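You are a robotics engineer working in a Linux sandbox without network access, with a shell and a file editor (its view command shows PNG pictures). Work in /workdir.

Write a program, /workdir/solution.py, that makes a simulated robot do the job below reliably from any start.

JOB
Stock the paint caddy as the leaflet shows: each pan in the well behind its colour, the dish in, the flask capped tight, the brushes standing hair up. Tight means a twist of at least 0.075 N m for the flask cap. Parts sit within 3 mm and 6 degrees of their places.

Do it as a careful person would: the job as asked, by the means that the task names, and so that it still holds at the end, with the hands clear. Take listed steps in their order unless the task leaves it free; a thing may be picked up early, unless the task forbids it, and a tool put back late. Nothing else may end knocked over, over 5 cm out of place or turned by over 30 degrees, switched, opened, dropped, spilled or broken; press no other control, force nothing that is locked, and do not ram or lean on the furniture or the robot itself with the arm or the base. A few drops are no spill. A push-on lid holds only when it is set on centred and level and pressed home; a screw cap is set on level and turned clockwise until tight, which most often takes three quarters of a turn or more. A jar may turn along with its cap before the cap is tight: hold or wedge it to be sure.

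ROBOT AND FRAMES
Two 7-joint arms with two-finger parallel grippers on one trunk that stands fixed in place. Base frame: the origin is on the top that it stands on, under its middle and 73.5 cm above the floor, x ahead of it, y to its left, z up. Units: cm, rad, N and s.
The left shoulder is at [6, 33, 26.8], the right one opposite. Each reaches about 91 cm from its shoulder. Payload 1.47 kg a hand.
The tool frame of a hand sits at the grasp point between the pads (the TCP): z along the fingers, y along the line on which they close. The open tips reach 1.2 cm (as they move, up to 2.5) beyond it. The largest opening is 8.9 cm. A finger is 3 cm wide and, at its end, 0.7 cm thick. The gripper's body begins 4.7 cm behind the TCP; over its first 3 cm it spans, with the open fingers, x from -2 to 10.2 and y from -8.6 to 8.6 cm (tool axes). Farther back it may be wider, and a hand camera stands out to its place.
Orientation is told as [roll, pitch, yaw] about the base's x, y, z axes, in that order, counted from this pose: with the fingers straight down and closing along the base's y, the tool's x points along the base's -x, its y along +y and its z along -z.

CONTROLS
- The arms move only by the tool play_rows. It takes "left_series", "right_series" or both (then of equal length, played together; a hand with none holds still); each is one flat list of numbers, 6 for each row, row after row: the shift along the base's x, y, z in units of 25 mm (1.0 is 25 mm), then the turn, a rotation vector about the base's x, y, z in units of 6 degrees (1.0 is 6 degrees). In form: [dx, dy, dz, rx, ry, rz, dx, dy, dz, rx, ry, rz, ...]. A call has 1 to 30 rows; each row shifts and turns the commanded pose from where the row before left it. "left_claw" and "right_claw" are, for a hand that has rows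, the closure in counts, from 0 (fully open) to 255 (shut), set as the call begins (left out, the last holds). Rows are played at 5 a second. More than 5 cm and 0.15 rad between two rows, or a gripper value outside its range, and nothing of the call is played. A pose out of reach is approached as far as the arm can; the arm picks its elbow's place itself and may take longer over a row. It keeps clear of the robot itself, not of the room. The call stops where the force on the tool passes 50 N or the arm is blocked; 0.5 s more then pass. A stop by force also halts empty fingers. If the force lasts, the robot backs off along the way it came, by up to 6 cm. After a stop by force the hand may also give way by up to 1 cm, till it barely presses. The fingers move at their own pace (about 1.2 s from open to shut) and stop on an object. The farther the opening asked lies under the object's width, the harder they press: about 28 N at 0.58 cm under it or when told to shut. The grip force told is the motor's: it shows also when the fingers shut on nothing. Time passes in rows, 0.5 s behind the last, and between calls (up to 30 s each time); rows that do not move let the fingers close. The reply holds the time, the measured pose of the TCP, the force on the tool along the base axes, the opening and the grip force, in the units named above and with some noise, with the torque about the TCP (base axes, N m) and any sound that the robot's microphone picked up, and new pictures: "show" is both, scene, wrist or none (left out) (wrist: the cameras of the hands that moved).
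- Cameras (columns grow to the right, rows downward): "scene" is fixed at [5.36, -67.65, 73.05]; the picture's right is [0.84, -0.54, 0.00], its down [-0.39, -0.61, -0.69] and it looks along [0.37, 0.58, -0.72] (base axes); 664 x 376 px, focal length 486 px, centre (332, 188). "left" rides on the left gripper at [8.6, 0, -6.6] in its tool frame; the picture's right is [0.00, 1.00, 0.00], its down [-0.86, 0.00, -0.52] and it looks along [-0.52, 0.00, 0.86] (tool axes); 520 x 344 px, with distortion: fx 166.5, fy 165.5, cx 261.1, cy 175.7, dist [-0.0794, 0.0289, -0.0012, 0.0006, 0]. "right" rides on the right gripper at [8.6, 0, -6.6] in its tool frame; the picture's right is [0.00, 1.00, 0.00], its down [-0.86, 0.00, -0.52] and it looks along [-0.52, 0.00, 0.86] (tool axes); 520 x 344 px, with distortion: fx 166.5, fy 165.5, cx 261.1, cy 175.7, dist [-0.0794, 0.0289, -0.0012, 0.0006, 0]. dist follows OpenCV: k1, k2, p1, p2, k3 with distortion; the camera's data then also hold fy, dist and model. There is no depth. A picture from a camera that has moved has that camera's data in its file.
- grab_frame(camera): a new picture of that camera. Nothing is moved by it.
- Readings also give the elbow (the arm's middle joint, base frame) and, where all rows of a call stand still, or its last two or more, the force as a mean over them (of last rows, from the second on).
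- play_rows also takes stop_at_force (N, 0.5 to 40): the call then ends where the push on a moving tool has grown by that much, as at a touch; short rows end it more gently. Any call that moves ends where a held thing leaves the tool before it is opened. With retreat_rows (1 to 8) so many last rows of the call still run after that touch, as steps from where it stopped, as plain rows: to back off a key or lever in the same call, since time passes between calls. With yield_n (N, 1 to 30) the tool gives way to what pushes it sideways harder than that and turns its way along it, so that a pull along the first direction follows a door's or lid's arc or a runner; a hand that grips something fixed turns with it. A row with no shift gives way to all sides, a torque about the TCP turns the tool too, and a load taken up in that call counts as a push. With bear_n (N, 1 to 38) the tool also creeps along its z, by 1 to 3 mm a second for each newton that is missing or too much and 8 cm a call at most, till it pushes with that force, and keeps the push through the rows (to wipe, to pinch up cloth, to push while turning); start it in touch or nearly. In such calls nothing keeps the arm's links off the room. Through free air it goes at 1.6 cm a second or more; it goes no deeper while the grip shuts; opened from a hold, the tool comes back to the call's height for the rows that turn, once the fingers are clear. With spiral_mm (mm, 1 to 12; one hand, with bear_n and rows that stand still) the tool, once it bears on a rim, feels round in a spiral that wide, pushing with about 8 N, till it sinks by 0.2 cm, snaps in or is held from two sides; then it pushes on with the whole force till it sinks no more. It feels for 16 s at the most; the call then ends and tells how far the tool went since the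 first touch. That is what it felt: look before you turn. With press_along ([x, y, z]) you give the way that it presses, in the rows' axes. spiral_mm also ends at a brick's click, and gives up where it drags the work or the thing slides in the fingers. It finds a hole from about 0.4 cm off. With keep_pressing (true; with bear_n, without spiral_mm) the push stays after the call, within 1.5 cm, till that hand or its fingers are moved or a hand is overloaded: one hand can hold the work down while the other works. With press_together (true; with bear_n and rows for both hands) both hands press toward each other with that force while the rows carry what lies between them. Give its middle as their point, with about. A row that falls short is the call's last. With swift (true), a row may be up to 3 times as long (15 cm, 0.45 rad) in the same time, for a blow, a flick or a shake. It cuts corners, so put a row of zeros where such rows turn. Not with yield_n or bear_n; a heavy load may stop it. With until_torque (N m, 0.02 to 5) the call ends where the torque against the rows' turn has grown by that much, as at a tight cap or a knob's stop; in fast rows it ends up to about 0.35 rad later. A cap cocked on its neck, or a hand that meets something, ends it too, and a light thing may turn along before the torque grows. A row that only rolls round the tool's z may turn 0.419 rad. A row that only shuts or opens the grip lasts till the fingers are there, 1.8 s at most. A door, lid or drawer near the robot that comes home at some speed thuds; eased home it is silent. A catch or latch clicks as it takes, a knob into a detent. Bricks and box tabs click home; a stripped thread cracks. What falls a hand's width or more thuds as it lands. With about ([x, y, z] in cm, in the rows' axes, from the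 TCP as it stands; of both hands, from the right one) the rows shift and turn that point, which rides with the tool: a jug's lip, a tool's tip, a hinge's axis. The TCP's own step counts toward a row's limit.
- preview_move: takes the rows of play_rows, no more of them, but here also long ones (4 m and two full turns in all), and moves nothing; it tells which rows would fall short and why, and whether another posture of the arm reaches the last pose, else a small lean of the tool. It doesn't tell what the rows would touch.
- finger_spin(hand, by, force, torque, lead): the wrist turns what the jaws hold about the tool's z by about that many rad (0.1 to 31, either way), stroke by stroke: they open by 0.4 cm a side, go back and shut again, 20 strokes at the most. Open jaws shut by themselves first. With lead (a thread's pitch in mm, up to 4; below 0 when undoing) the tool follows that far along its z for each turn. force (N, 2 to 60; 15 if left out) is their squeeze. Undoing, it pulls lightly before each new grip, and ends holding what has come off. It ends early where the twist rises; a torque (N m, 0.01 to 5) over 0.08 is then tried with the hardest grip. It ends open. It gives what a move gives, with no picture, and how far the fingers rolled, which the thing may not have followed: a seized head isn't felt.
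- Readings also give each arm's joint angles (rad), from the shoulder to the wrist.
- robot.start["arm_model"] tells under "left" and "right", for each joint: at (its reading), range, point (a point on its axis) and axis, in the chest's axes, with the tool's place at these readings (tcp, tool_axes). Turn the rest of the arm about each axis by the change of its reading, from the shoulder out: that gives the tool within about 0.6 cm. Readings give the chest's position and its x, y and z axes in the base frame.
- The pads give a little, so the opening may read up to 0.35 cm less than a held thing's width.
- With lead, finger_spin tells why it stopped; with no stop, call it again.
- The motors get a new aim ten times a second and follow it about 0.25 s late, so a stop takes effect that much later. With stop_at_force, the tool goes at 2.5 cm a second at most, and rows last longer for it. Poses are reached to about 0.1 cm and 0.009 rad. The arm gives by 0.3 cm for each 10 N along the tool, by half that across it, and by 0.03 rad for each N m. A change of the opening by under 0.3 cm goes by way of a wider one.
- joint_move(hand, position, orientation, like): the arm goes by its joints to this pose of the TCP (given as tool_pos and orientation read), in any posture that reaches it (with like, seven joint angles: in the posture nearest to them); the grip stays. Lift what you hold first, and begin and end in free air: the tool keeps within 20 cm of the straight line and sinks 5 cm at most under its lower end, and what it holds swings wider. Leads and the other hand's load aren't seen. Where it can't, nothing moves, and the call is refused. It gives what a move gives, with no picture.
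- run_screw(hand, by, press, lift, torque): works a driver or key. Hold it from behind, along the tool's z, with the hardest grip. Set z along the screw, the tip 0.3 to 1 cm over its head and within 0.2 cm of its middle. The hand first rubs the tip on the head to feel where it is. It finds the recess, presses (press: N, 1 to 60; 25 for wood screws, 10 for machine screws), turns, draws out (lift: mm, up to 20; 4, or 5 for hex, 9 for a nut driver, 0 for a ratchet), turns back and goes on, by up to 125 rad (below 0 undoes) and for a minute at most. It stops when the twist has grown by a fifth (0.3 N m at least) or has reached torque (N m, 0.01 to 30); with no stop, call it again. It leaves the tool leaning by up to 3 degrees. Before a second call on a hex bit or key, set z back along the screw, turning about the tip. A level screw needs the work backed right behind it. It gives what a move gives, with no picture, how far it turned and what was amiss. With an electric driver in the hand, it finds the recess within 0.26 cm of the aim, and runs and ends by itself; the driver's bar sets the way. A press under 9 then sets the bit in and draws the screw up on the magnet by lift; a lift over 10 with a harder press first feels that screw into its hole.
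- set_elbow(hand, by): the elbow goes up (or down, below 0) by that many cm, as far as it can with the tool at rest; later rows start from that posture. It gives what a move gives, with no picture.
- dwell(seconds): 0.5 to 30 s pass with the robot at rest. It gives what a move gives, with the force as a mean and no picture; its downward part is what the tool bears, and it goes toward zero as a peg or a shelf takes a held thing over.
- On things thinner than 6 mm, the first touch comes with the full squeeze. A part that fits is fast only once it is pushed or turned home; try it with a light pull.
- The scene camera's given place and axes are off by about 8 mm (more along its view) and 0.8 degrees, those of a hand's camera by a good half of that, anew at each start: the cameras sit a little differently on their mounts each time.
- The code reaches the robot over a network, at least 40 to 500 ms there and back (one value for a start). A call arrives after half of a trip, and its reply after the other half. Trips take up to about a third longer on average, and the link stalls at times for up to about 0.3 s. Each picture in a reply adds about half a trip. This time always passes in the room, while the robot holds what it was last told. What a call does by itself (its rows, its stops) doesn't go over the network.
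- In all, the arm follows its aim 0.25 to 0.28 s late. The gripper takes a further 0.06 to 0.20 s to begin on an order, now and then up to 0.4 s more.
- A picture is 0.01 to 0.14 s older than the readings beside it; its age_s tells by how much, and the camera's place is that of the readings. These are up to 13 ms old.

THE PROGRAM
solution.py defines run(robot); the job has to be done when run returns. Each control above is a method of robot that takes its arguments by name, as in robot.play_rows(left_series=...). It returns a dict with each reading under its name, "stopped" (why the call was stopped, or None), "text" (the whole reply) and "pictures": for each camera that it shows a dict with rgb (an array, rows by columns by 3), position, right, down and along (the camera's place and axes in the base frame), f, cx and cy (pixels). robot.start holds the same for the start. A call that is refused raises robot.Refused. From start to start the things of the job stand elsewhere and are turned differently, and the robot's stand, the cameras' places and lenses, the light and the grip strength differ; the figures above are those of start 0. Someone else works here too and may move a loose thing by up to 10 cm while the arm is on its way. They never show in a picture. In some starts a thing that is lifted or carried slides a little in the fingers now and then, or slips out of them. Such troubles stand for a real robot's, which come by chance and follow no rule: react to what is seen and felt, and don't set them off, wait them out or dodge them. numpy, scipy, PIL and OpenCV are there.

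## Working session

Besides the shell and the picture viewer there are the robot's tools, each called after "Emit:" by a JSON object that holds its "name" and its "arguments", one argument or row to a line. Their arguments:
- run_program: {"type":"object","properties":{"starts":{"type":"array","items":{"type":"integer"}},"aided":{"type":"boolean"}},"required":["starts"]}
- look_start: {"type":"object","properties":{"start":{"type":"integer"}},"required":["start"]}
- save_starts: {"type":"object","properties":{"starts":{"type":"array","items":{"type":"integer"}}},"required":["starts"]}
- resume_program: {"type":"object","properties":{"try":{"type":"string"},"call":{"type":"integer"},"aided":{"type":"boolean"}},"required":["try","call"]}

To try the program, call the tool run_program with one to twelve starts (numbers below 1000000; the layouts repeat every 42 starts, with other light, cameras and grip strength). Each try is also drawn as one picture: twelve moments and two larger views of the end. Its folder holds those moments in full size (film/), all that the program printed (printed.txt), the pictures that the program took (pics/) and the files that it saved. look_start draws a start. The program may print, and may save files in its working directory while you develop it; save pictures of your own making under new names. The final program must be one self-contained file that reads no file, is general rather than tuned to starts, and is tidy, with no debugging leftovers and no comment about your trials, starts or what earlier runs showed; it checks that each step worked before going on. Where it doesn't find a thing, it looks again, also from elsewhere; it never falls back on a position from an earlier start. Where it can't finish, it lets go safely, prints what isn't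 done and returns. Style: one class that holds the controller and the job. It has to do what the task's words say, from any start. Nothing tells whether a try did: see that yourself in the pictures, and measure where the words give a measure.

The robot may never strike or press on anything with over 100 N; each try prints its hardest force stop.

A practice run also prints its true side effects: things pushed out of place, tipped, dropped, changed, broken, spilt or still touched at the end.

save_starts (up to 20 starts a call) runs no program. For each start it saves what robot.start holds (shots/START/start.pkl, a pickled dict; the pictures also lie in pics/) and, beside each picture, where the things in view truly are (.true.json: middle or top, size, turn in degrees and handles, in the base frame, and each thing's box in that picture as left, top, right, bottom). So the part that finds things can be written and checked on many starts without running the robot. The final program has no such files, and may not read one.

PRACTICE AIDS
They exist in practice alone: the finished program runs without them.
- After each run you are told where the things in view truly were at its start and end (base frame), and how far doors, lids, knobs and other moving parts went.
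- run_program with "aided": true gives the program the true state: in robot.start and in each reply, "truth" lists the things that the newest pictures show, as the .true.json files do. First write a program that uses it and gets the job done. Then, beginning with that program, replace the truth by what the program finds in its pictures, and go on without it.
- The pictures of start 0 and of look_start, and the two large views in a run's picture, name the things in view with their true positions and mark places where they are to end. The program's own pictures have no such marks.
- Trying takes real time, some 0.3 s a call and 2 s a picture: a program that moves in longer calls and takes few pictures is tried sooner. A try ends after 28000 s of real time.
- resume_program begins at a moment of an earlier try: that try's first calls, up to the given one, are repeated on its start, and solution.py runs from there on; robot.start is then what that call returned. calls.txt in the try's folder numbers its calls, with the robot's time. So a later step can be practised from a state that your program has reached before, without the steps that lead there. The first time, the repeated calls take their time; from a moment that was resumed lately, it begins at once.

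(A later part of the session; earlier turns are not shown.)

View /workdir/tmp/a.png

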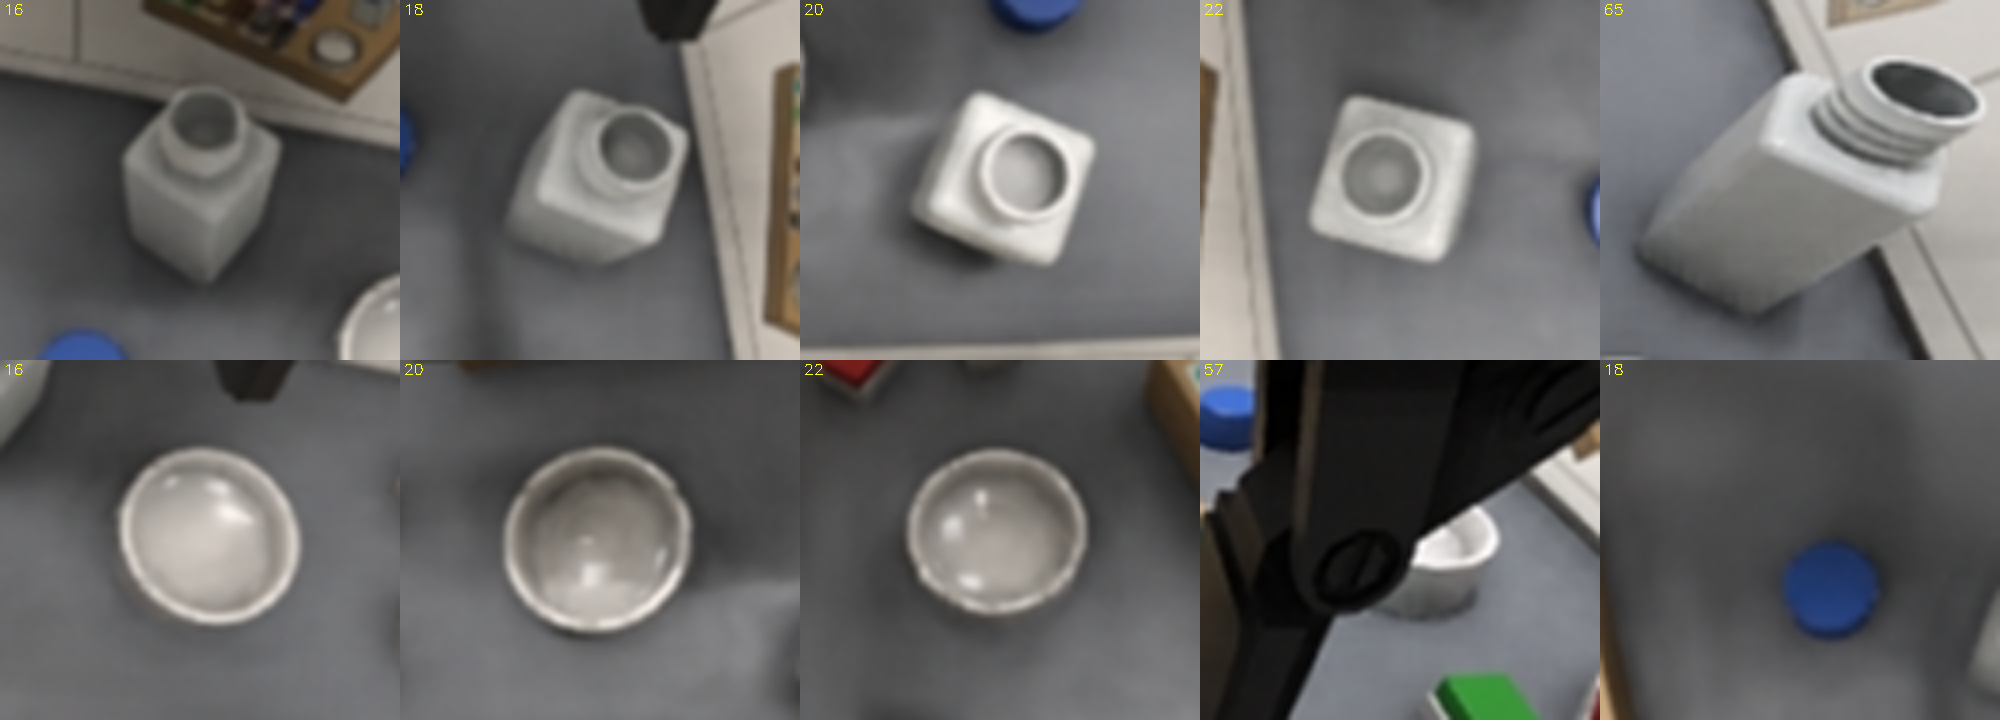

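View /workdir/tmp/b.png

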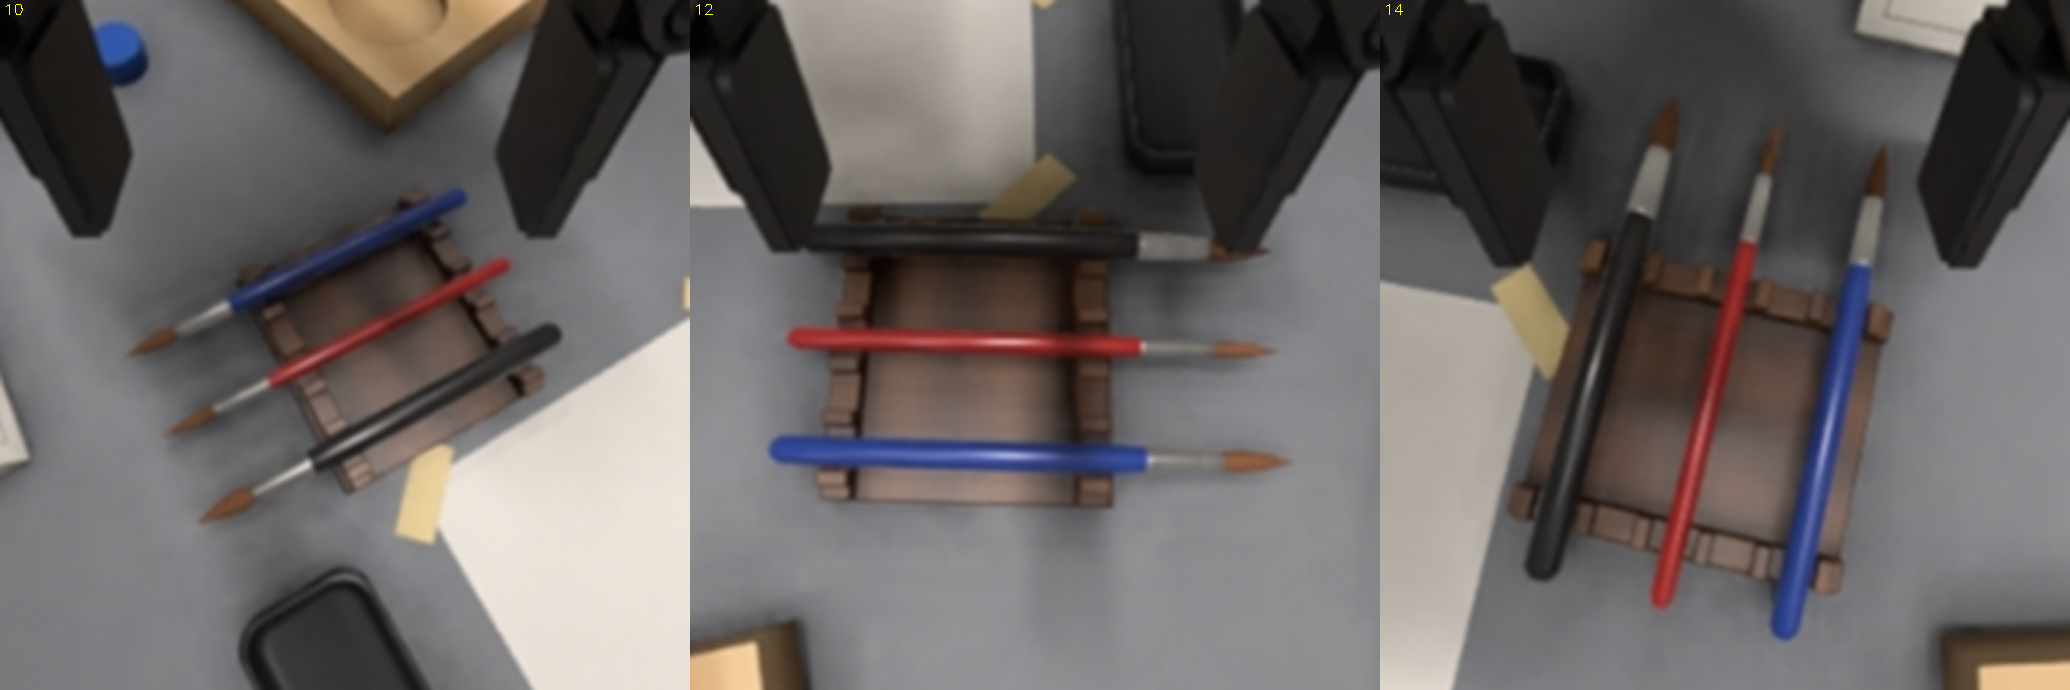

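```bash
cd /workdir && ls && cat build.sh && wc -l src/* && cat src/00_head.py src/10_geom.py src/15_model.py
```

```text
build.sh
pics
runs
shots
solution.py
src
start0
tmp
#!/bin/bash
# build.sh [tail files...]  -> solution.py
cd /workdir
cat src/[0-8]*.py > tmp/sol_core.py
if [ $# -eq 0 ]; then cat tmp/sol_core.py src/99_run.py > solution.py; else cat tmp/sol_core.py "$@" > solution.py; fi
python3 -c "import ast;ast.parse(open('solution.py').read())"
   12 src/00_head.py
  117 src/10_geom.py
   40 src/15_model.py
  135 src/20_vision.py
  106 src/25_caddy.py
   74 src/40_ctrl.py
  484 total
"""Stock the paint caddy in the leaflet's order: pans, dish, flask, cap, brushes.

Everything is found with the hand cameras, which are first calibrated on the caddy's colour marks.
Lengths are in cm, angles in rad, forces in N; a pose is a 4 x 4 matrix in the base frame.
"""
import itertools
from types import SimpleNamespace

import cv2
import numpy as np
from scipy.optimize import least_squares, linear_sum_assignment
from scipy.spatial.transform import Rotation

# ---------------------------------------------------------------- geometry

def turn(yaw=0.0, pitch=0.0, roll=0.0):
    """Rotation matrix: roll about x, then pitch about y, then yaw about z."""
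    (cz, cy, cx), (sz, sy, sx) = np.cos([yaw, pitch, roll]), np.sin([yaw, pitch, roll])
    return np.array([[cz * cy, cz * sy * sx - sz * cx, cz * sy * cx + sz * sx],
                     [sz * cy, sz * sy * sx + cz * cx, sz * sy * cx - cz * sx],
                     [-sy, cy * sx, cy * cx]])


def frame(origin=(0, 0, 0), axes=np.eye(3)):
    result = np.eye(4)
    result[:3, :3], result[:3, 3] = axes, origin
    return result


def inverse(pose):
    return frame(-pose[:3, 3] @ pose[:3, :3], pose[:3, :3].T)


def apply(pose, points):
    return np.asarray(points, float) @ pose[:3, :3].T + pose[:3, 3]


def wrap(angle, period=2 * np.pi):
    return (angle + period / 2) % period - period / 2


def heading(vector):
    return np.arctan2(vector[1], vector[0])


def length(vector):
    return np.linalg.norm(vector, axis=-1)


def spin_of(axes):
    return Rotation.from_matrix(axes).as_rotvec()


def tool_frame(stance):
    """The tool's frame for a stance (x, y, z, pitch, yaw); the jaws always close level."""
    return frame(stance[:3], turn(stance[4], stance[3]) @ FINGERS_DOWN)


def outline(half_x, half_y, corner=0.0):
    """Anticlockwise outline of a rectangle with rounded corners; a circle if all three are equal."""
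    steps = np.arange(7.5, 90, 15) if corner else [45.0]
    points = []
    for quarter, signs in enumerate([(1, 1), (-1, 1), (-1, -1), (1, -1)]):
        for angle in np.radians(90 * quarter + np.array(steps)):
            bulge = corner * 1.005 * np.array([np.cos(angle), np.sin(angle)])
            points.append(np.array([half_x - corner, half_y - corner]) * signs + bulge)
    return np.array(points)


def circle(radius):
    return outline(radius, radius, radius)


def solid(*prisms, marks=()):
    """Edge model of a stack of convex prisms (lower outline, z, upper outline, z, rims that show).

    It holds points along the edges with the normals of the two faces that meet there, and each
    prism's planes. Marks are further outlines (outline, z) that lie on a top face.
    """
    rows, hulls, corners, up = [], [], [], np.array([0.0, 0.0, 1.0])

    def add(start, end, face_a, face_b, smooth):
        count = max(1, round(length(end - start) / 0.3))
        for share in (np.arange(count) + 0.5) / count:
            rows.append(np.r_[start + share * (end - start), (end - start) / length(end - start),
                              face_a, face_b, smooth, len(hulls)])

    for lower, z_low, upper, z_high, rims in prisms:
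        low, high = (np.c_[ring, np.full(len(ring), z)] for ring, z in ((lower, z_low), (upper, z_high)))
        sides = np.cross(np.roll(low, -1, 0) - low, high - low)
        sides /= length(sides)[:, None]
        for i in range(len(low)):
            add(low[i], high[i], sides[i - 1], sides[i], len(low) > 4)
            if "low" in rims:
                add(low[i - 1], low[i], sides[i - 1], -up, False)
            if "high" in rims:
                add(high[i - 1], high[i], sides[i - 1], up, False)
        hulls.append((np.vstack([sides, up, -up]), np.r_[(sides * low).sum(1), z_high, -z_low]))
        corners += [low, high]
    for ring, z in marks:
        for i in range(len(ring)):
            add(np.r_[ring[i - 1], z], np.r_[ring[i], z], up, up, False)
    rows = np.array(rows)
    return SimpleNamespace(points=rows[:, :3], along=rows[:, 3:6], face_a=rows[:, 6:9], face_b=rows[:, 9:12],
                           smooth=rows[:, 12] > 0, prism=rows[:, 13], hulls=hulls, corners=np.vstack(corners))


def hidden_by(hull, points, eye):
    """Which of the points a convex hull hides from the eye."""
    normals, offsets = hull
    room, rate = offsets - 0.02 - points @ normals.T, (eye - points) @ normals.T
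    reach = room / np.where(np.abs(rate) < 1e-9, 1e-9, rate)
    return np.where(rate < 0, reach, 0).max(1) < np.where(rate >= 0, reach, 1).min(1)


def tip_reach(opening):
    """How far the finger tips stand beyond the TCP; they swing forward as they close."""
    return np.sqrt(5.5 ** 2 - (opening / 2 - 0.9) ** 2) - 3.0


def subdivide(stances, step, swing):
    """Stances along a way, at most step apart in place and swing in angle; the first is left out."""
    way = []
    for start, end in zip(stances, stances[1:]):
        change = np.subtract(end, start)
        count = int(np.ceil(max(length(change[:3]) / step, length(change[3:]) / swing, 0.5)))
        way += [start + change * (i + 1) / count for i in range(count)]
    return way


# ---------------------------------------------------------------- the robot and the things

FINGERS_DOWN = np.diag([-1.0, 1.0, -1.0])
CAMERA_ON_TOOL = frame((8.63, 0, -6.6), turn(0, -0.5425) @ turn(np.pi / 2))
FULL_OPENING = 8.89
OTHER_HAND = {"left": "right", "right": "left"}

# Paint colours as they look beside the table's grey.
TABLE_RGB = np.array([118.0, 121.0, 130.0])
WOOD_RGB = (200, 165, 118)
PAINTS = {"blue": (45, 72, 180), "purple": (108, 50, 150), "pink": (225, 125, 170), "red": (190, 38, 42),
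          "orange": (225, 112, 38), "yellow": (232, 198, 32), "black": (36, 36, 38), "grey": (128, 130, 135),
          "brown": (98, 56, 38), "beige": (212, 178, 130), "green": (48, 140, 50), "teal": (36, 145, 142)}

# The caddy in its own frame: x along the rows toward the dish, y toward the brush holes.
CADDY_TOP = 2.8
WELLS = {colour: (2.8 - 2.8 * (i % 6), 1.6 if i < 6 else -4.0) for i, colour in enumerate(PAINTS)}
HOLES = {"black": (1.5, 5.7), "blue": (-4.5, 5.7), "red": (-10.5, 5.7)}
BRUSH_RADII = {"black": 0.55, "blue": 0.45, "red": 0.35}
MARKS = ([("label", colour, (x, y - 2.45, CADDY_TOP)) for colour, (x, y) in WELLS.items()]
         + [("dot", colour, (x + 1.6, y, CADDY_TOP)) for colour, (x, y) in HOLES.items()]
         + [("hole", colour, (x, y, CADDY_TOP)) for colour, (x, y) in HOLES.items()])
MARK_PLACES = np.array([place for _, _, place in MARKS])


def hand_pieces(opening):
    """Corners of the hand's convex pieces in the tool frame; the last two lie behind its camera."""
    def piece(*levels):
        return np.array([(x, y, z) for xs, ys, z in levels for x in xs for y in ys], float)

    tip, gap, wide, pieces = tip_reach(opening), opening / 2, (-1.55, 1.55), []
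    for side in (np.array([1, -1, 1]), 1):
        pieces += [piece((wide, (gap, gap + 0.75), tip), (wide, (gap, gap + 0.75), tip - 1.0)) * side,
                   piece((wide, (gap, gap + 1.2), tip - 1.0), (wide, (gap, gap + 1.2), tip - 4.0)) * side,
                   piece((wide, (gap, gap + 1.6), tip - 4.0), (wide, (min(gap, 1.5), gap + 4.6), tip - 7.5)) * side]
    return pieces + [piece(((-2.1, 2.1), (-5.3, 5.3), -4.4), ((-2.1, 2.1), (-5.8, 5.8), -7.5)),
                     piece(((7.0, 10.3), (-2.4, 2.4), -5.6), ((2.0, 11.0), (-2.4, 2.4), -9.5)),
                     piece(((-3.0, 3.0), (-5.5, 5.5), -7.5), ((-5.0, 5.0), (-5.0, 5.0), -30.0))]
```

```bash
cd /workdir && cat src/20_vision.py src/25_caddy.py src/40_ctrl.py
```

```text
# ---------------------------------------------------------------- pictures

def project(view, points):
    """Pixel places of points; those behind the camera or far beside it land outside the picture."""
    local = (points - view.pose[:3, 3]) @ view.pose[:3, :3]
    depth = np.maximum(local[..., 2], 1e-3)
    x, y = np.clip(local[..., 0] / depth, -4, 4), np.clip(local[..., 1] / depth, -4, 4)
    k1, k2, p1, p2, k3 = view.dist
    square = x * x + y * y
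    gain = 1 + square * (k1 + square * (k2 + square * k3))
    bent = np.stack([x * gain + 2 * p1 * x * y + p2 * (square + 2 * x * x),
                     y * gain + 2 * p2 * x * y + p1 * (square + 2 * y * y)], -1)
    return bent * view.focal + view.centre


def sample(image, pixels):
    """Interpolated values of an image at an array of pixel places; zero outside."""
    flat = np.clip(pixels.reshape(-1, 2), -9, 9999).astype(np.float32)
    padded = np.pad(flat, ((0, 1024 - len(flat) % 1024), (0, 0))).reshape(-1, 1024, 2)
    values = cv2.remap(image, padded, None, cv2.INTER_LINEAR)
    return values.reshape(-1, *image.shape[2:])[:len(flat)].reshape(pixels.shape[:-1] + image.shape[2:])


def make_view(picture, mount, opening):
    """A hand camera's picture with its corrected pose, its edge strengths and the hand masked out."""
    axes = Rotation.from_matrix(np.array([picture[key] for key in ("right", "down", "along")]).T).as_matrix()
    view = SimpleNamespace(told=frame(picture["position"], axes), rgb=picture["rgb"].astype(np.float32),
                           focal=np.array([picture["f"], picture.get("fy", picture["f"])]),
                           centre=np.array([picture["cx"], picture["cy"]]),
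                           dist=np.array(picture.get("dist", np.zeros(5)), float))
    view.tool = view.told @ inverse(CAMERA_ON_TOOL)
    remount(view, mount)
    fine = cv2.resize(np.log(view.rgb + 25), None, fx=2, fy=2, interpolation=cv2.INTER_CUBIC)
    fine = cv2.GaussianBlur(fine, (0, 0), 0.8)
    across, down = (cv2.Sobel(fine, cv2.CV_32F, dx, 1 - dx, scale=0.25) for dx in (1, 0))
    view.edges = np.dstack([(a * b).mean(2) for a, b in ((across, across), (across, down), (down, down))])
    view.free = np.zeros(view.rgb.shape[:2], np.float32)
    view.free[3:-3, 3:-3] = 1
    for piece in hand_pieces(opening)[:-2]:
        corners = cv2.convexHull(project(view, apply(view.tool, piece)).astype(np.float32))
        cv2.fillConvexPoly(view.free, np.round(corners).astype(np.int32), 0)
    return view


def remount(view, mount):
    view.pose = view.told @ frame(mount[:3], Rotation.from_rotvec(mount[3:]).as_matrix())


def edge_strength(view, pixels, normals):
    """Size of the colour gradient along the normals, and across them."""
    tensor = sample(view.edges, 2 * pixels + 0.5)
    nx, ny = normals[..., 0], normals[..., 1]
    square = tensor[..., 0] * nx * nx + 2 * tensor[..., 1] * nx * ny + tensor[..., 2] * ny * ny
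    return np.sqrt(np.maximum(square, 0)), np.sqrt(np.maximum(tensor[..., 0] + tensor[..., 2] - square, 0))


def visible_edges(view, shape, pose, screens=()):
    """Edge points of a shape that the view shows, their normals in the picture, and the share unmasked."""
    eye = apply(inverse(pose), view.pose[:3, 3])
    front_a, front_b = (((eye - shape.points) * face).sum(1) > 0 for face in (shape.face_a, shape.face_b))
    index = np.flatnonzero(np.where(shape.smooth, front_a ^ front_b, front_a | front_b))
    for number, hull in enumerate(shape.hulls):
        index = index[(shape.prism[index] == number) | ~hidden_by(hull, shape.points[index], eye)]
    world, total = apply(pose, shape.points[index]), max(len(index), 1)
    pixels = project(view, world)
    shown = sample(view.free, pixels) > 0.9
    for to_screen, hull in screens:
        shown &= ~hidden_by(hull, apply(to_screen, world), apply(to_screen, view.pose[:3, 3]))
    index, pixels = index[shown], pixels[shown]
    step = project(view, apply(pose, shape.points[index] + 0.02 * shape.along[index])) - pixels
    return shape.points[index], step[:, ::-1] * (1, -1) / (length(step)[:, None] + 1e-9), len(index) / total


def edge_match(view, pixels, normals):
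    """Near 1 where the picture has a clean edge across the normal, near 0 where it has none."""
    along, across = edge_strength(view, pixels, normals)
    return (along - across) / (along + across + 0.035)


def shape_score(views, shape, pose, screens=()):
    """How well a shape's edges lie on edges of the pictures, and the largest share that one of them shows."""
    matches, shares = [np.zeros(4)], [0.0]
    for view in views:
        points, normals, share = visible_edges(view, shape, pose, screens)
        matches.append(edge_match(view, project(view, apply(pose, points)), normals))
        shares.append(share)
    return float(np.concatenate(matches).mean()), max(shares)


def scan_shape(views, shape, poses, shifts, screens=()):
    """The best of all the poses, each tried at all the shifts."""
    best = (-np.inf, poses[0])
    for pose in poses:
        total, count = np.zeros(len(shifts)), 8
        for view in views:
            points, normals, _ = visible_edges(view, shape, pose, screens)
            total += edge_match(view, project(view, apply(pose, points) + shifts[:, None]), normals).sum(1)
            count += len(points)
        if total.max() / count > best[0]:
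            best = (total.max() / count, frame(shifts[total.argmax()]) @ pose)
    return best[1]


def fit_shape(views, shape, pose_of, spreads, screens=()):
    """Slide a shape's edges onto those of the pictures.

    pose_of turns parameters into a pose; they start at zero and are believed to within their spreads.
    """
    spreads = np.array(spreads, float)
    values = np.zeros(len(spreads))
    for reach in (2.0, 1.5, 1.0, 1.0):
        pose, offsets = pose_of(values), np.arange(-reach, reach + 0.01, 0.25)
        nudged = [pose_of(values + 1e-3 * unit) for unit in np.eye(len(values))]
        slopes, gaps, weights = [np.zeros((0, len(values)))], [np.zeros(0)], [np.zeros(0)]
        for view in views:
            points, normals, _ = visible_edges(view, shape, pose, screens)
            pixels, rows = project(view, apply(pose, points)), np.arange(len(points))
            profile, _ = edge_strength(view, pixels[:, None] + offsets[:, None] * normals[:, None], normals[:, None])
            crest = (profile[:, 1:-1] >= profile[:, :-2]) & (profile[:, 1:-1] > profile[:, 2:])
            peak = (crest * profile[:, 1:-1] * np.exp(-(offsets[1:-1] / reach) ** 2)).argmax(1)
            before, top, after = (profile[rows, peak + i] for i in range(3))
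            shift = np.clip(0.5 * (before - after) / np.minimum(before - 2 * top + after, -1e-9), -1, 1)
            gaps.append(offsets[peak + 1] + 0.25 * shift)
            weights.append(crest[rows, peak] * top ** 2 / (top ** 2 + 0.05 ** 2))
            slopes.append(np.stack([((project(view, apply(other, points)) - pixels) * normals).sum(1) / 1e-3
                                    for other in nudged], 1))
        slope, gap, weight, step = np.vstack(slopes), np.concatenate(gaps), np.concatenate(weights), 0 * values
        for _ in range(5):
            trust = weight / (1 + ((gap - slope @ step) / (0.4 * reach)) ** 2)
            step = np.linalg.solve(slope.T * trust @ slope + np.diag(spreads ** -2),
                                   slope.T * trust @ gap - values / spreads ** 2)
        values = values + step
    return pose_of(values)


def plane_patch(view, pose, half_x, half_y, step):
    """The picture laid flat on a patch of a frame's xy plane (rows along y), and where it is valid."""
    x, y = np.meshgrid(*(np.arange(-round(half / step), round(half / step) + 1) * step for half in (half_x, half_y)))
    pixels = project(view, apply(pose, np.dstack([x, y, 0 * x])))
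    return sample(view.rgb, pixels), sample(view.free, pixels) > 0.9


def paint_mark(image, x, y, kind, colour):
    """Draw one of the caddy's marks; x and y are the pixels' places counted from its middle."""
    if kind == "label":
        image[(abs(x) < 1.17) & (abs(y) < 0.67)] = (228, 224, 216)
        image[(abs(x / 0.97) ** 4 + abs(y / 0.47) ** 4) < 1] = PAINTS[colour]
    elif kind == "dot":
        image[np.hypot(x, y) < 0.5] = PAINTS[colour]
    else:
        image[np.hypot(x, y) < BRUSH_RADII[colour] + 0.05] = (65, 42, 20)


def find_marks(view, caddy, reach, screens=()):
    """Numbers and pixel places of the caddy's marks that the view shows within reach of where they should be."""
    step, numbers, pixels = 0.05, [], []
    margin = round(reach / step)
    x, y = np.meshgrid(*[np.arange(-40, 41) * step] * 2)
    for number, (kind, colour, place) in enumerate(MARKS):
        spot, (wide, high) = caddy @ frame(place), (25, 15) if kind == "label" else (16, 16)
        rim = apply(spot, np.c_[outline(wide * step, high * step), np.zeros(4)])
        if (sample(view.free, project(view, rim)) < 0.9).any() or any(
                hidden_by(hull, apply(to_screen, rim), apply(to_screen, view.pose[:3, 3])).any()
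                for to_screen, hull in screens):
            continue
        drawing = np.full((81, 81, 3), WOOD_RGB, np.float32)
        paint_mark(drawing, x, y, kind, colour)
        blur = 0.8 * length(spot[:3, 3] - view.pose[:3, 3]) / view.focal[0] / step
        drawing = cv2.GaussianBlur(drawing, (0, 0), blur)[40 - high:41 + high, 40 - wide:41 + wide]
        patch, _ = plane_patch(view, spot, (wide + margin) * step, (high + margin) * step, step)
        match = cv2.matchTemplate(patch, drawing, cv2.TM_CCOEFF_NORMED)
        row, column = np.unravel_index(match.argmax(), match.shape)
        if match.max() > 0.78 and 0 < min(row, column) and max(row, column) < 2 * margin:
            fine = [0.5 * (a - c) / min(a - 2 * b + c, -1e-9)
                    for a, b, c in (match[row, column - 1:column + 2], match[row - 1:row + 2, column])]
            numbers.append(number)
            pixels.append(project(view, apply(spot, np.r_[(np.add((column, row), fine) - margin) * step, 0])))
    return np.array(numbers, int), np.array(pixels).reshape(-1, 2)


def slid(pose, values):
    """A pose shifted by values[:2] on the table and turned by values[2] about its own upright."""
    return frame(pose[:3, 3] + (values[0], values[1], 0), turn(values[2]) @ pose[:3, :3])


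def fit_caddy(views, caddy, reach, mount=None, screens=()):
    """Fit the caddy to its marks, and with it the camera's mount if one is given.

    Returns the caddy's pose, the mount and the number of marks that agree with them.
    """
    found = [find_marks(view, caddy, reach, screens) for view in views]

    def misses(values):
        for view in views if mount is not None else ():
            remount(view, values[3:])
        places = apply(slid(caddy, values), MARK_PLACES)
        return np.vstack([project(view, places[numbers]) - pixels for view, (numbers, pixels) in zip(views, found)])

    start = np.r_[np.zeros(3), [] if mount is None else mount]
    stiffness = np.array([0.1, 0.1, 8.0, 0.4, 0.4, 0.4, 20, 20, 20])[:len(start)]
    values = least_squares(lambda v: np.r_[misses(v).ravel(), v * stiffness], start, loss="soft_l1", f_scale=0.3).x
    return slid(caddy, values), values[3:], int((length(misses(values)) < 1.0).sum())


def tint(rgb):
    """Hue and saturation of colours as two numbers that do not depend on brightness."""
    level = np.log(np.asarray(rgb, np.float32) + 12)
    return np.stack([level[..., 0] - level[..., 2], level[..., 1] - (level[..., 0] + level[..., 2]) / 2], -1)


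def spot_caddy(view):
    """Rough pose of the caddy, from the colours of its top."""
    step, middle = 0.4, frame((30, -15, CADDY_TOP))
    patch, valid = plane_patch(view, middle, 30, 50, step)
    colours = (tint(patch) - tint(table_colour(view))) * valid[..., None]
    x, y = np.meshgrid(*[np.arange(-44, 45) * step] * 2)
    best = (-np.inf, None)
    for yaw in np.radians(np.arange(0, 360, 4)):
        u, v = x * np.cos(yaw) + y * np.sin(yaw), y * np.cos(yaw) - x * np.sin(yaw)
        drawing = np.full((89, 89, 3), TABLE_RGB, np.float32)
        drawing[(abs(u) < 13.5) & (abs(v) < 7.5)] = WOOD_RGB
        for kind, colour, place in MARKS:
            paint_mark(drawing, u - place[0], v - place[1], kind, colour)
        model = cv2.GaussianBlur(tint(drawing) - tint(TABLE_RGB), (0, 0), 0.8)
        model -= ((abs(u) < 15.5) & (abs(v) < 9.5) & ((abs(u) > 13.5) | (abs(v) > 7.5)))[..., None] * np.float32([0.2, 0])
        gain = sum(cv2.filter2D(colours[..., i].clip(-1.2, 1.2), -1, model[..., i], borderType=cv2.BORDER_CONSTANT)
                   for i in range(2))
        gain -= 0.3 * cv2.filter2D(np.float32(valid), -1, (model ** 2).sum(2), borderType=cv2.BORDER_CONSTANT)
        row, column = np.unravel_index(gain.argmax(), gain.shape)
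        if gain.max() > best[0]:
            best = (gain.max(), frame((column * step, row * step - 65, 0), turn(yaw)))
    return best[1]


def table_colour(view):
    """The table's colour in a view: the commonest greyish one in front of the robot."""
    patch, valid = plane_patch(view, frame((28, -5, 0)), 20, 32, 0.7)
    colours = patch[valid & (length(tint(patch) - tint(TABLE_RGB)) < 0.22)]
    return np.median(colours, 0) if len(colours) > 50 else TABLE_RGB


class CaddyStocker:
    """The controller of both arms, and the job."""

    def __init__(self, robot):
        self.robot = robot
        self.readings = robot.start
        self.mounts = {hand: np.zeros(6) for hand in OTHER_HAND}
        self.bases, self.aims, self.yaws, self.settled = {}, {}, {}, {}
        for hand, model in robot.start["arm_model"].items():
            self.bases[hand] = np.array(model["point"][0][:2]) + robot.start["chest position"][:2]
            self.aims[hand], self.settled[hand] = self.tool(hand), 1
            self.yaws[hand] = (self.bearing(hand, self.aims[hand][:3, 3]) + np.pi
                               + model["at"][6] * np.sign(model["axis"][6][2]))
            self.yaws[hand] = self.stance(hand)[4]
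        self.caddy = None

    # ------------------------------------------------------------ moving

    def tool(self, hand):
        roll, pitch, yaw = self.readings[hand + "_orientation"]
        return frame(self.readings[hand + "_tool_pos"], turn(yaw, pitch, roll) @ FINGERS_DOWN)

    def opening(self, hand):
        return self.readings[hand + "_gripper_width"]

    def bearing(self, hand, point):
        return heading(point[:2] - self.bases[hand])

    def stance(self, hand, pose=None):
        """Place, pitch and yaw of a tool pose (the commanded one if none), with the yaw nearest the hand's own."""
        pose = self.aims[hand] if pose is None else pose
        yaw = self.yaws[hand] + wrap(heading(pose[:3, 1]) - np.pi / 2 - self.yaws[hand])
        fingers = pose[:3, 2] @ turn(yaw)
        return np.r_[pose[:3, 3], np.arctan2(-fingers[0], -fingers[2]), yaw]

    def rows(self, hand, stances):
        """The rows that take the commanded pose through these stances, as one flat list."""
        poses = [self.aims[hand]] + [tool_frame(stance) for stance in stances]
        return [float(value) for before, after in zip(poses, poses[1:]) for value in np.r_[
            (after - before)[:3, 3] / 2.5, np.degrees(spin_of(after[:3, :3] @ before[:3, :3].T)) / 6]]

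    def take_reply(self, hand, reply, aim=None):
        """Note the readings and follow the commanded pose, which restarts at the tool after a call cut short."""
        self.readings = reply
        tool, whole = self.tool(hand), aim is not None and not reply["stopped"]
        if whole:
            shift, spin = (tool - aim)[:3, 3], spin_of(tool[:3, :3] @ aim[:3, :3].T)
            whole = length(shift) < 0.45 and length(spin) < 0.03
        self.settled[hand] = min(self.settled[hand] + 1, 5) if whole else 1
        self.aims[hand] = frame(aim[:3, 3] + shift / self.settled[hand], Rotation.from_rotvec(
            spin / self.settled[hand]).as_matrix() @ aim[:3, :3]) if whole else tool
        self.yaws[hand] = self.stance(hand)[4]
        return whole

    def move(self, hand, stances, opening=None, step=3.5, **options):
        """Move through the stances; tells whether the hand got to the last one."""
        way = subdivide([self.stance(hand), *stances], step, 0.13)
        if opening is not None:
            options[hand + "_claw"] = int(np.clip(round((FULL_OPENING - opening) / 0.0349), 0, 255))
        for first in range(0, len(way), 22):
            part = way[first:first + 22]
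            reply = self.robot.play_rows(**{hand + "_series": self.rows(hand, part)}, **options)
            if not self.take_reply(hand, reply, tool_frame(part[-1])):
                return False
        return True

    def grip(self, hand, opening):
        claw = int(np.clip(round((FULL_OPENING - opening) / 0.0349), 0, 255))
        self.readings = self.robot.play_rows(**{hand + "_series": [0.0] * 12, hand + "_claw": claw})

    def look(self, hand):
        picture = self.robot.grab_frame(camera=hand)["pictures"][hand]
        return make_view(picture, self.mounts[hand], self.opening(hand))
```

```bash
cd /workdir && cat tmp/rec.py tmp/t1.py tmp/off.py tmp/view.py; ls runs tmp
```

```text
class _Rec:
    """development only: records every call"""
    def __init__(s,r):
        import pickle; s.pk=pickle
        s.r=r; s.start=r.start; s.Refused=r.Refused; s.f=open('log.pkl','wb'); s.pk.dump(('start',{},r.start),s.f)
    def __getattr__(s,n):
        def call(**k):
            o=getattr(s.r,n)(**k); s.pk.dump((n,k,o),s.f); s.f.flush(); return o
        return call
def run(robot):
    np.set_printoptions(suppress=True,precision=3,linewidth=200)
    robot=_Rec(robot); c=CaddyStocker(robot)
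    def rep(tag,h): 
        o=c.readings; print(tag,c.stance(h,c.tool(h)),'w',c.opening(h),'F',o[h+'_wrist_force'],'M',o[h+'_moment'],(o['stopped'] or '')[:60],o['t'])
    def extra(): print('   >>',' | '.join(l for l in c.readings['text'].split('\n') if not l.startswith(('left_','right_','chest','t:','right joints','left joints')))[:600])
    def tru(h,n):
        o=robot.grab_frame(camera=h); print('   truth',[(t['centre'],t['yaw'],t['tilt'],t['foot_top_z']) for t in o['truth'] if n in t['name']])
    S=lambda *a:np.array(a,float)
    for h,park in (('left',S(34,32,25,0,1.0)),('right',None)):
        if h=='right': c.move(h,[S(36,-35,25,0,1.6)])
        views=[]
        for st in ((30,-3,16,.4,1.2),(24,0,10,.3,2.0),(23,-3,10,.4,3.1),(26,-7,11,.3,4.4)) if h=='right' else ((30,-3,16,.4,0),(27,0,10,.3,1.2),(23,-3,10,.4,2.6),(26,-7,11,.3,4.2)):
            c.move(h,[S(*st)]); views.append(c.look(h))
        cad=spot_caddy(views[0]); print(cad[:2,3],np.degrees(heading(cad[:,0])))
        m=np.zeros(6)
        for reach in (1.3,.6,.3):
            cad,m,n=fit_caddy(views,cad,reach,m); print(cad[:2,3],np.degrees(heading(cad[:,0])),m,n)
        c.mounts[h]=m; c.caddy=cad
        if h=='left':
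            for st in ((38,18,12,.3,4.2),(37,22,8,.3,1.57),(40,20,7,.4,0.2),(42,-2,12,.3,0.2),(40,0,12,.3,1.5),(40,-6,12,.3,3.1),(42,-8,12,.3,4.5)):
                c.move(h,[S(*st)]); c.look(h)
            c.move(h,[S(36,0,20,0,3),park])
    h='right'; cy=heading(cad[:,0])
    def W(x,y): return apply(cad,[x,y,0])[:2]
    def spiral(mm,n=8):
        c.take_reply(h,robot.play_rows(right_series=[0.]*12,bear_n=n,spiral_mm=mm)); rep('spiral',h); extra()
    def carry(n,xy,yaw,w,low,tgt,tyaw,off,depth,ztr=13):
        z=low+tip_reach(w)
        c.move(h,[np.r_[c.stance(h)[:2],ztr,c.stance(h)[3:]],S(*xy,ztr,0,yaw),S(*xy,z+3.5,0,yaw)],opening=w+1.3); c.look(h)
        c.move(h,[S(*xy,z,0,yaw)],stop_at_force=6); c.grip(h,0); rep('grip '+n,h); g=c.tool(h)[:2,3]-xy
        t=tgt+(turn(tyaw-yaw)[:2,:2]@g)+turn(tyaw)[:2,:2]@off
        c.move(h,[S(*xy,ztr,0,yaw),S(*t,ztr,0,tyaw),S(*t,z+depth[0]+.4,0,tyaw)]); tru(h,n)
        ok=c.move(h,[S(*t,z+depth[1],0,tyaw)],step=.25,stop_at_force=3); rep('down',h); print('   err',(c.tool(h)[:2,3]-t).round(2),'bottom',c.tool(h)[2,3]-z)
        if c.tool(h)[2,3]-z>depth[0]-.25:
            spiral(4); print('   err',(c.tool(h)[:2,3]-t).round(2),'bottom',c.tool(h)[2,3]-z)
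        return z
    def release(n,w):
        c.grip(h,w+1); c.move(h,[c.stance(h)+[0,0,3.5,0,0]]); tru(h,n)
    carry('yellow',(34.2,-27.6),np.radians(92),3.2,.7,W(*WELLS['yellow']),cy,(0,0),(2.8,1.9)); release('yellow',3.2)
    carry('purple',(44.9,-32.6),np.radians(72),3.2,.7,W(*WELLS['purple']),cy,(.2,0),(2.8,1.9)); release('purple',3.2)
    carry('beige',(28.2,-22.2),np.radians(83),3.2,.7,W(*WELLS['beige']),cy,(.1,.15),(2.8,1.9)); release('beige',3.2)
    carry('pink',(27.5,-26.5),np.radians(92),3.2,.7,W(*WELLS['pink']),cy,(0,.1),(2.8,1.9)); release('pink',3.2)
    carry('dish',(42.3,-10.1),1.3,5.6,.95,W(9.1,-3.5),cy,(0,0),(2.8,1.5)); release('dish',5.6)
    carry('flask',(46,-2.1),np.radians(64),3.4,2.6,W(9.1,4.1),cy,(0,0),(2.8,.5),15); release('flask',3.4)
    c.move(h,[c.stance(h)+[0,0,3.5,0,0]]); c.look(h)
    print(fit_caddy([c.look(h)],cad,.5))
import sys,pickle,glob,json; sys.path.insert(0,'/workdir/tmp')
from sol_core import *
np.set_printoptions(suppress=True,precision=3,linewidth=200)
def load(run):
    f=open(glob.glob(f'/workdir/runs/{run}*')[0]+'/log.pkl','rb'); L=[]
    while True:
        try: L.append(pickle.load(f))
        except Exception: return L
def views_of(L,mounts=None):
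    V=[]; rd=L[0][2]
    for i,(n,k,o) in enumerate(L):
        if 'left_tool_pos' in o: rd=o
        if n=='grab_frame':
            h=k['camera']; v=make_view(o['pictures'][h],np.zeros(6) if mounts is None else mounts[h],rd[h+'_gripper_width']); v.hand=h; v.n=i; v.truth=o.get('truth'); v.w=rd[h+'_gripper_width']; V.append(v)
    return V
def crop(v,P,items=(),size=(90,70),k=5,gain=None):
    c=project(v,np.array(P,float)); c=np.round(c)
    im=cv2.getRectSubPix(v.rgb,size,tuple(c)); im=cv2.resize(im,None,fx=k,fy=k,interpolation=cv2.INTER_CUBIC)
    im=np.clip(im*(gain or 1),0,255).astype(np.uint8)[:,:,::-1].copy()
    for shape,pose in items:
        pts,_,_=visible_edges(v,shape,pose)
        for u in (project(v,apply(pose,pts))-c+(np.array(size)-1)/2+.5)*k-.5: cv2.circle(im,tuple(np.round(u).astype(int).tolist()),1,(0,255,0),-1)
    im=im[::-1,::-1].copy(); cv2.putText(im,str(v.n),(3,14),0,.5,(0,255,255)); return im
def mont(ims,cols,out='/workdir/tmp/a.png'):
    ims=list(ims)
    while len(ims)%cols: ims.append(ims[0]*0)
    cv2.imwrite(out,np.vstack([np.hstack(ims[i:i+cols]) for i in range(0,len(ims),cols)]))
import sys,cv2,numpy as np
# view.py out scale cols rot files...
out,sc,cols,rot=sys.argv[1],float(sys.argv[2]),int(sys.argv[3]),int(sys.argv[4])
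ims=[]
for f in sys.argv[5:]:
    im=cv2.imread(f)
    if rot: im=im[::-1,::-1].copy()
    im=cv2.resize(im,None,fx=sc,fy=sc,interpolation=cv2.INTER_CUBIC)
    cv2.putText(im,f.split('/')[-1],(5,18),0,0.55,(0,255,255),1)
    ims.append(im)
H=max(i.shape[0] for i in ims);W=max(i.shape[1] for i in ims)
ims=[cv2.copyMakeBorder(i,0,H-i.shape[0],0,W-i.shape[1],cv2.BORDER_CONSTANT) for i in ims]
while len(ims)%cols: ims.append(ims[0]*0)
cv2.imwrite(out,np.vstack([np.hstack(ims[i:i+cols]) for i in range(0,len(ims),cols)]))
runs:
002_start1
005_start0
006_start0
007_start5
008_start5
009_start5
010_start0

tmp:
M0.pkl
a.png
b.png
ba.py
base.py
d1.py
fing.py
lib0.py
m.png
m_left.npy
m_right.npy
mont.py
mont2.py
off.py
r.py
r2.py
rec.py
sol_core.py
st2.py
stats.py
t1.py
tri.py
view.py
```

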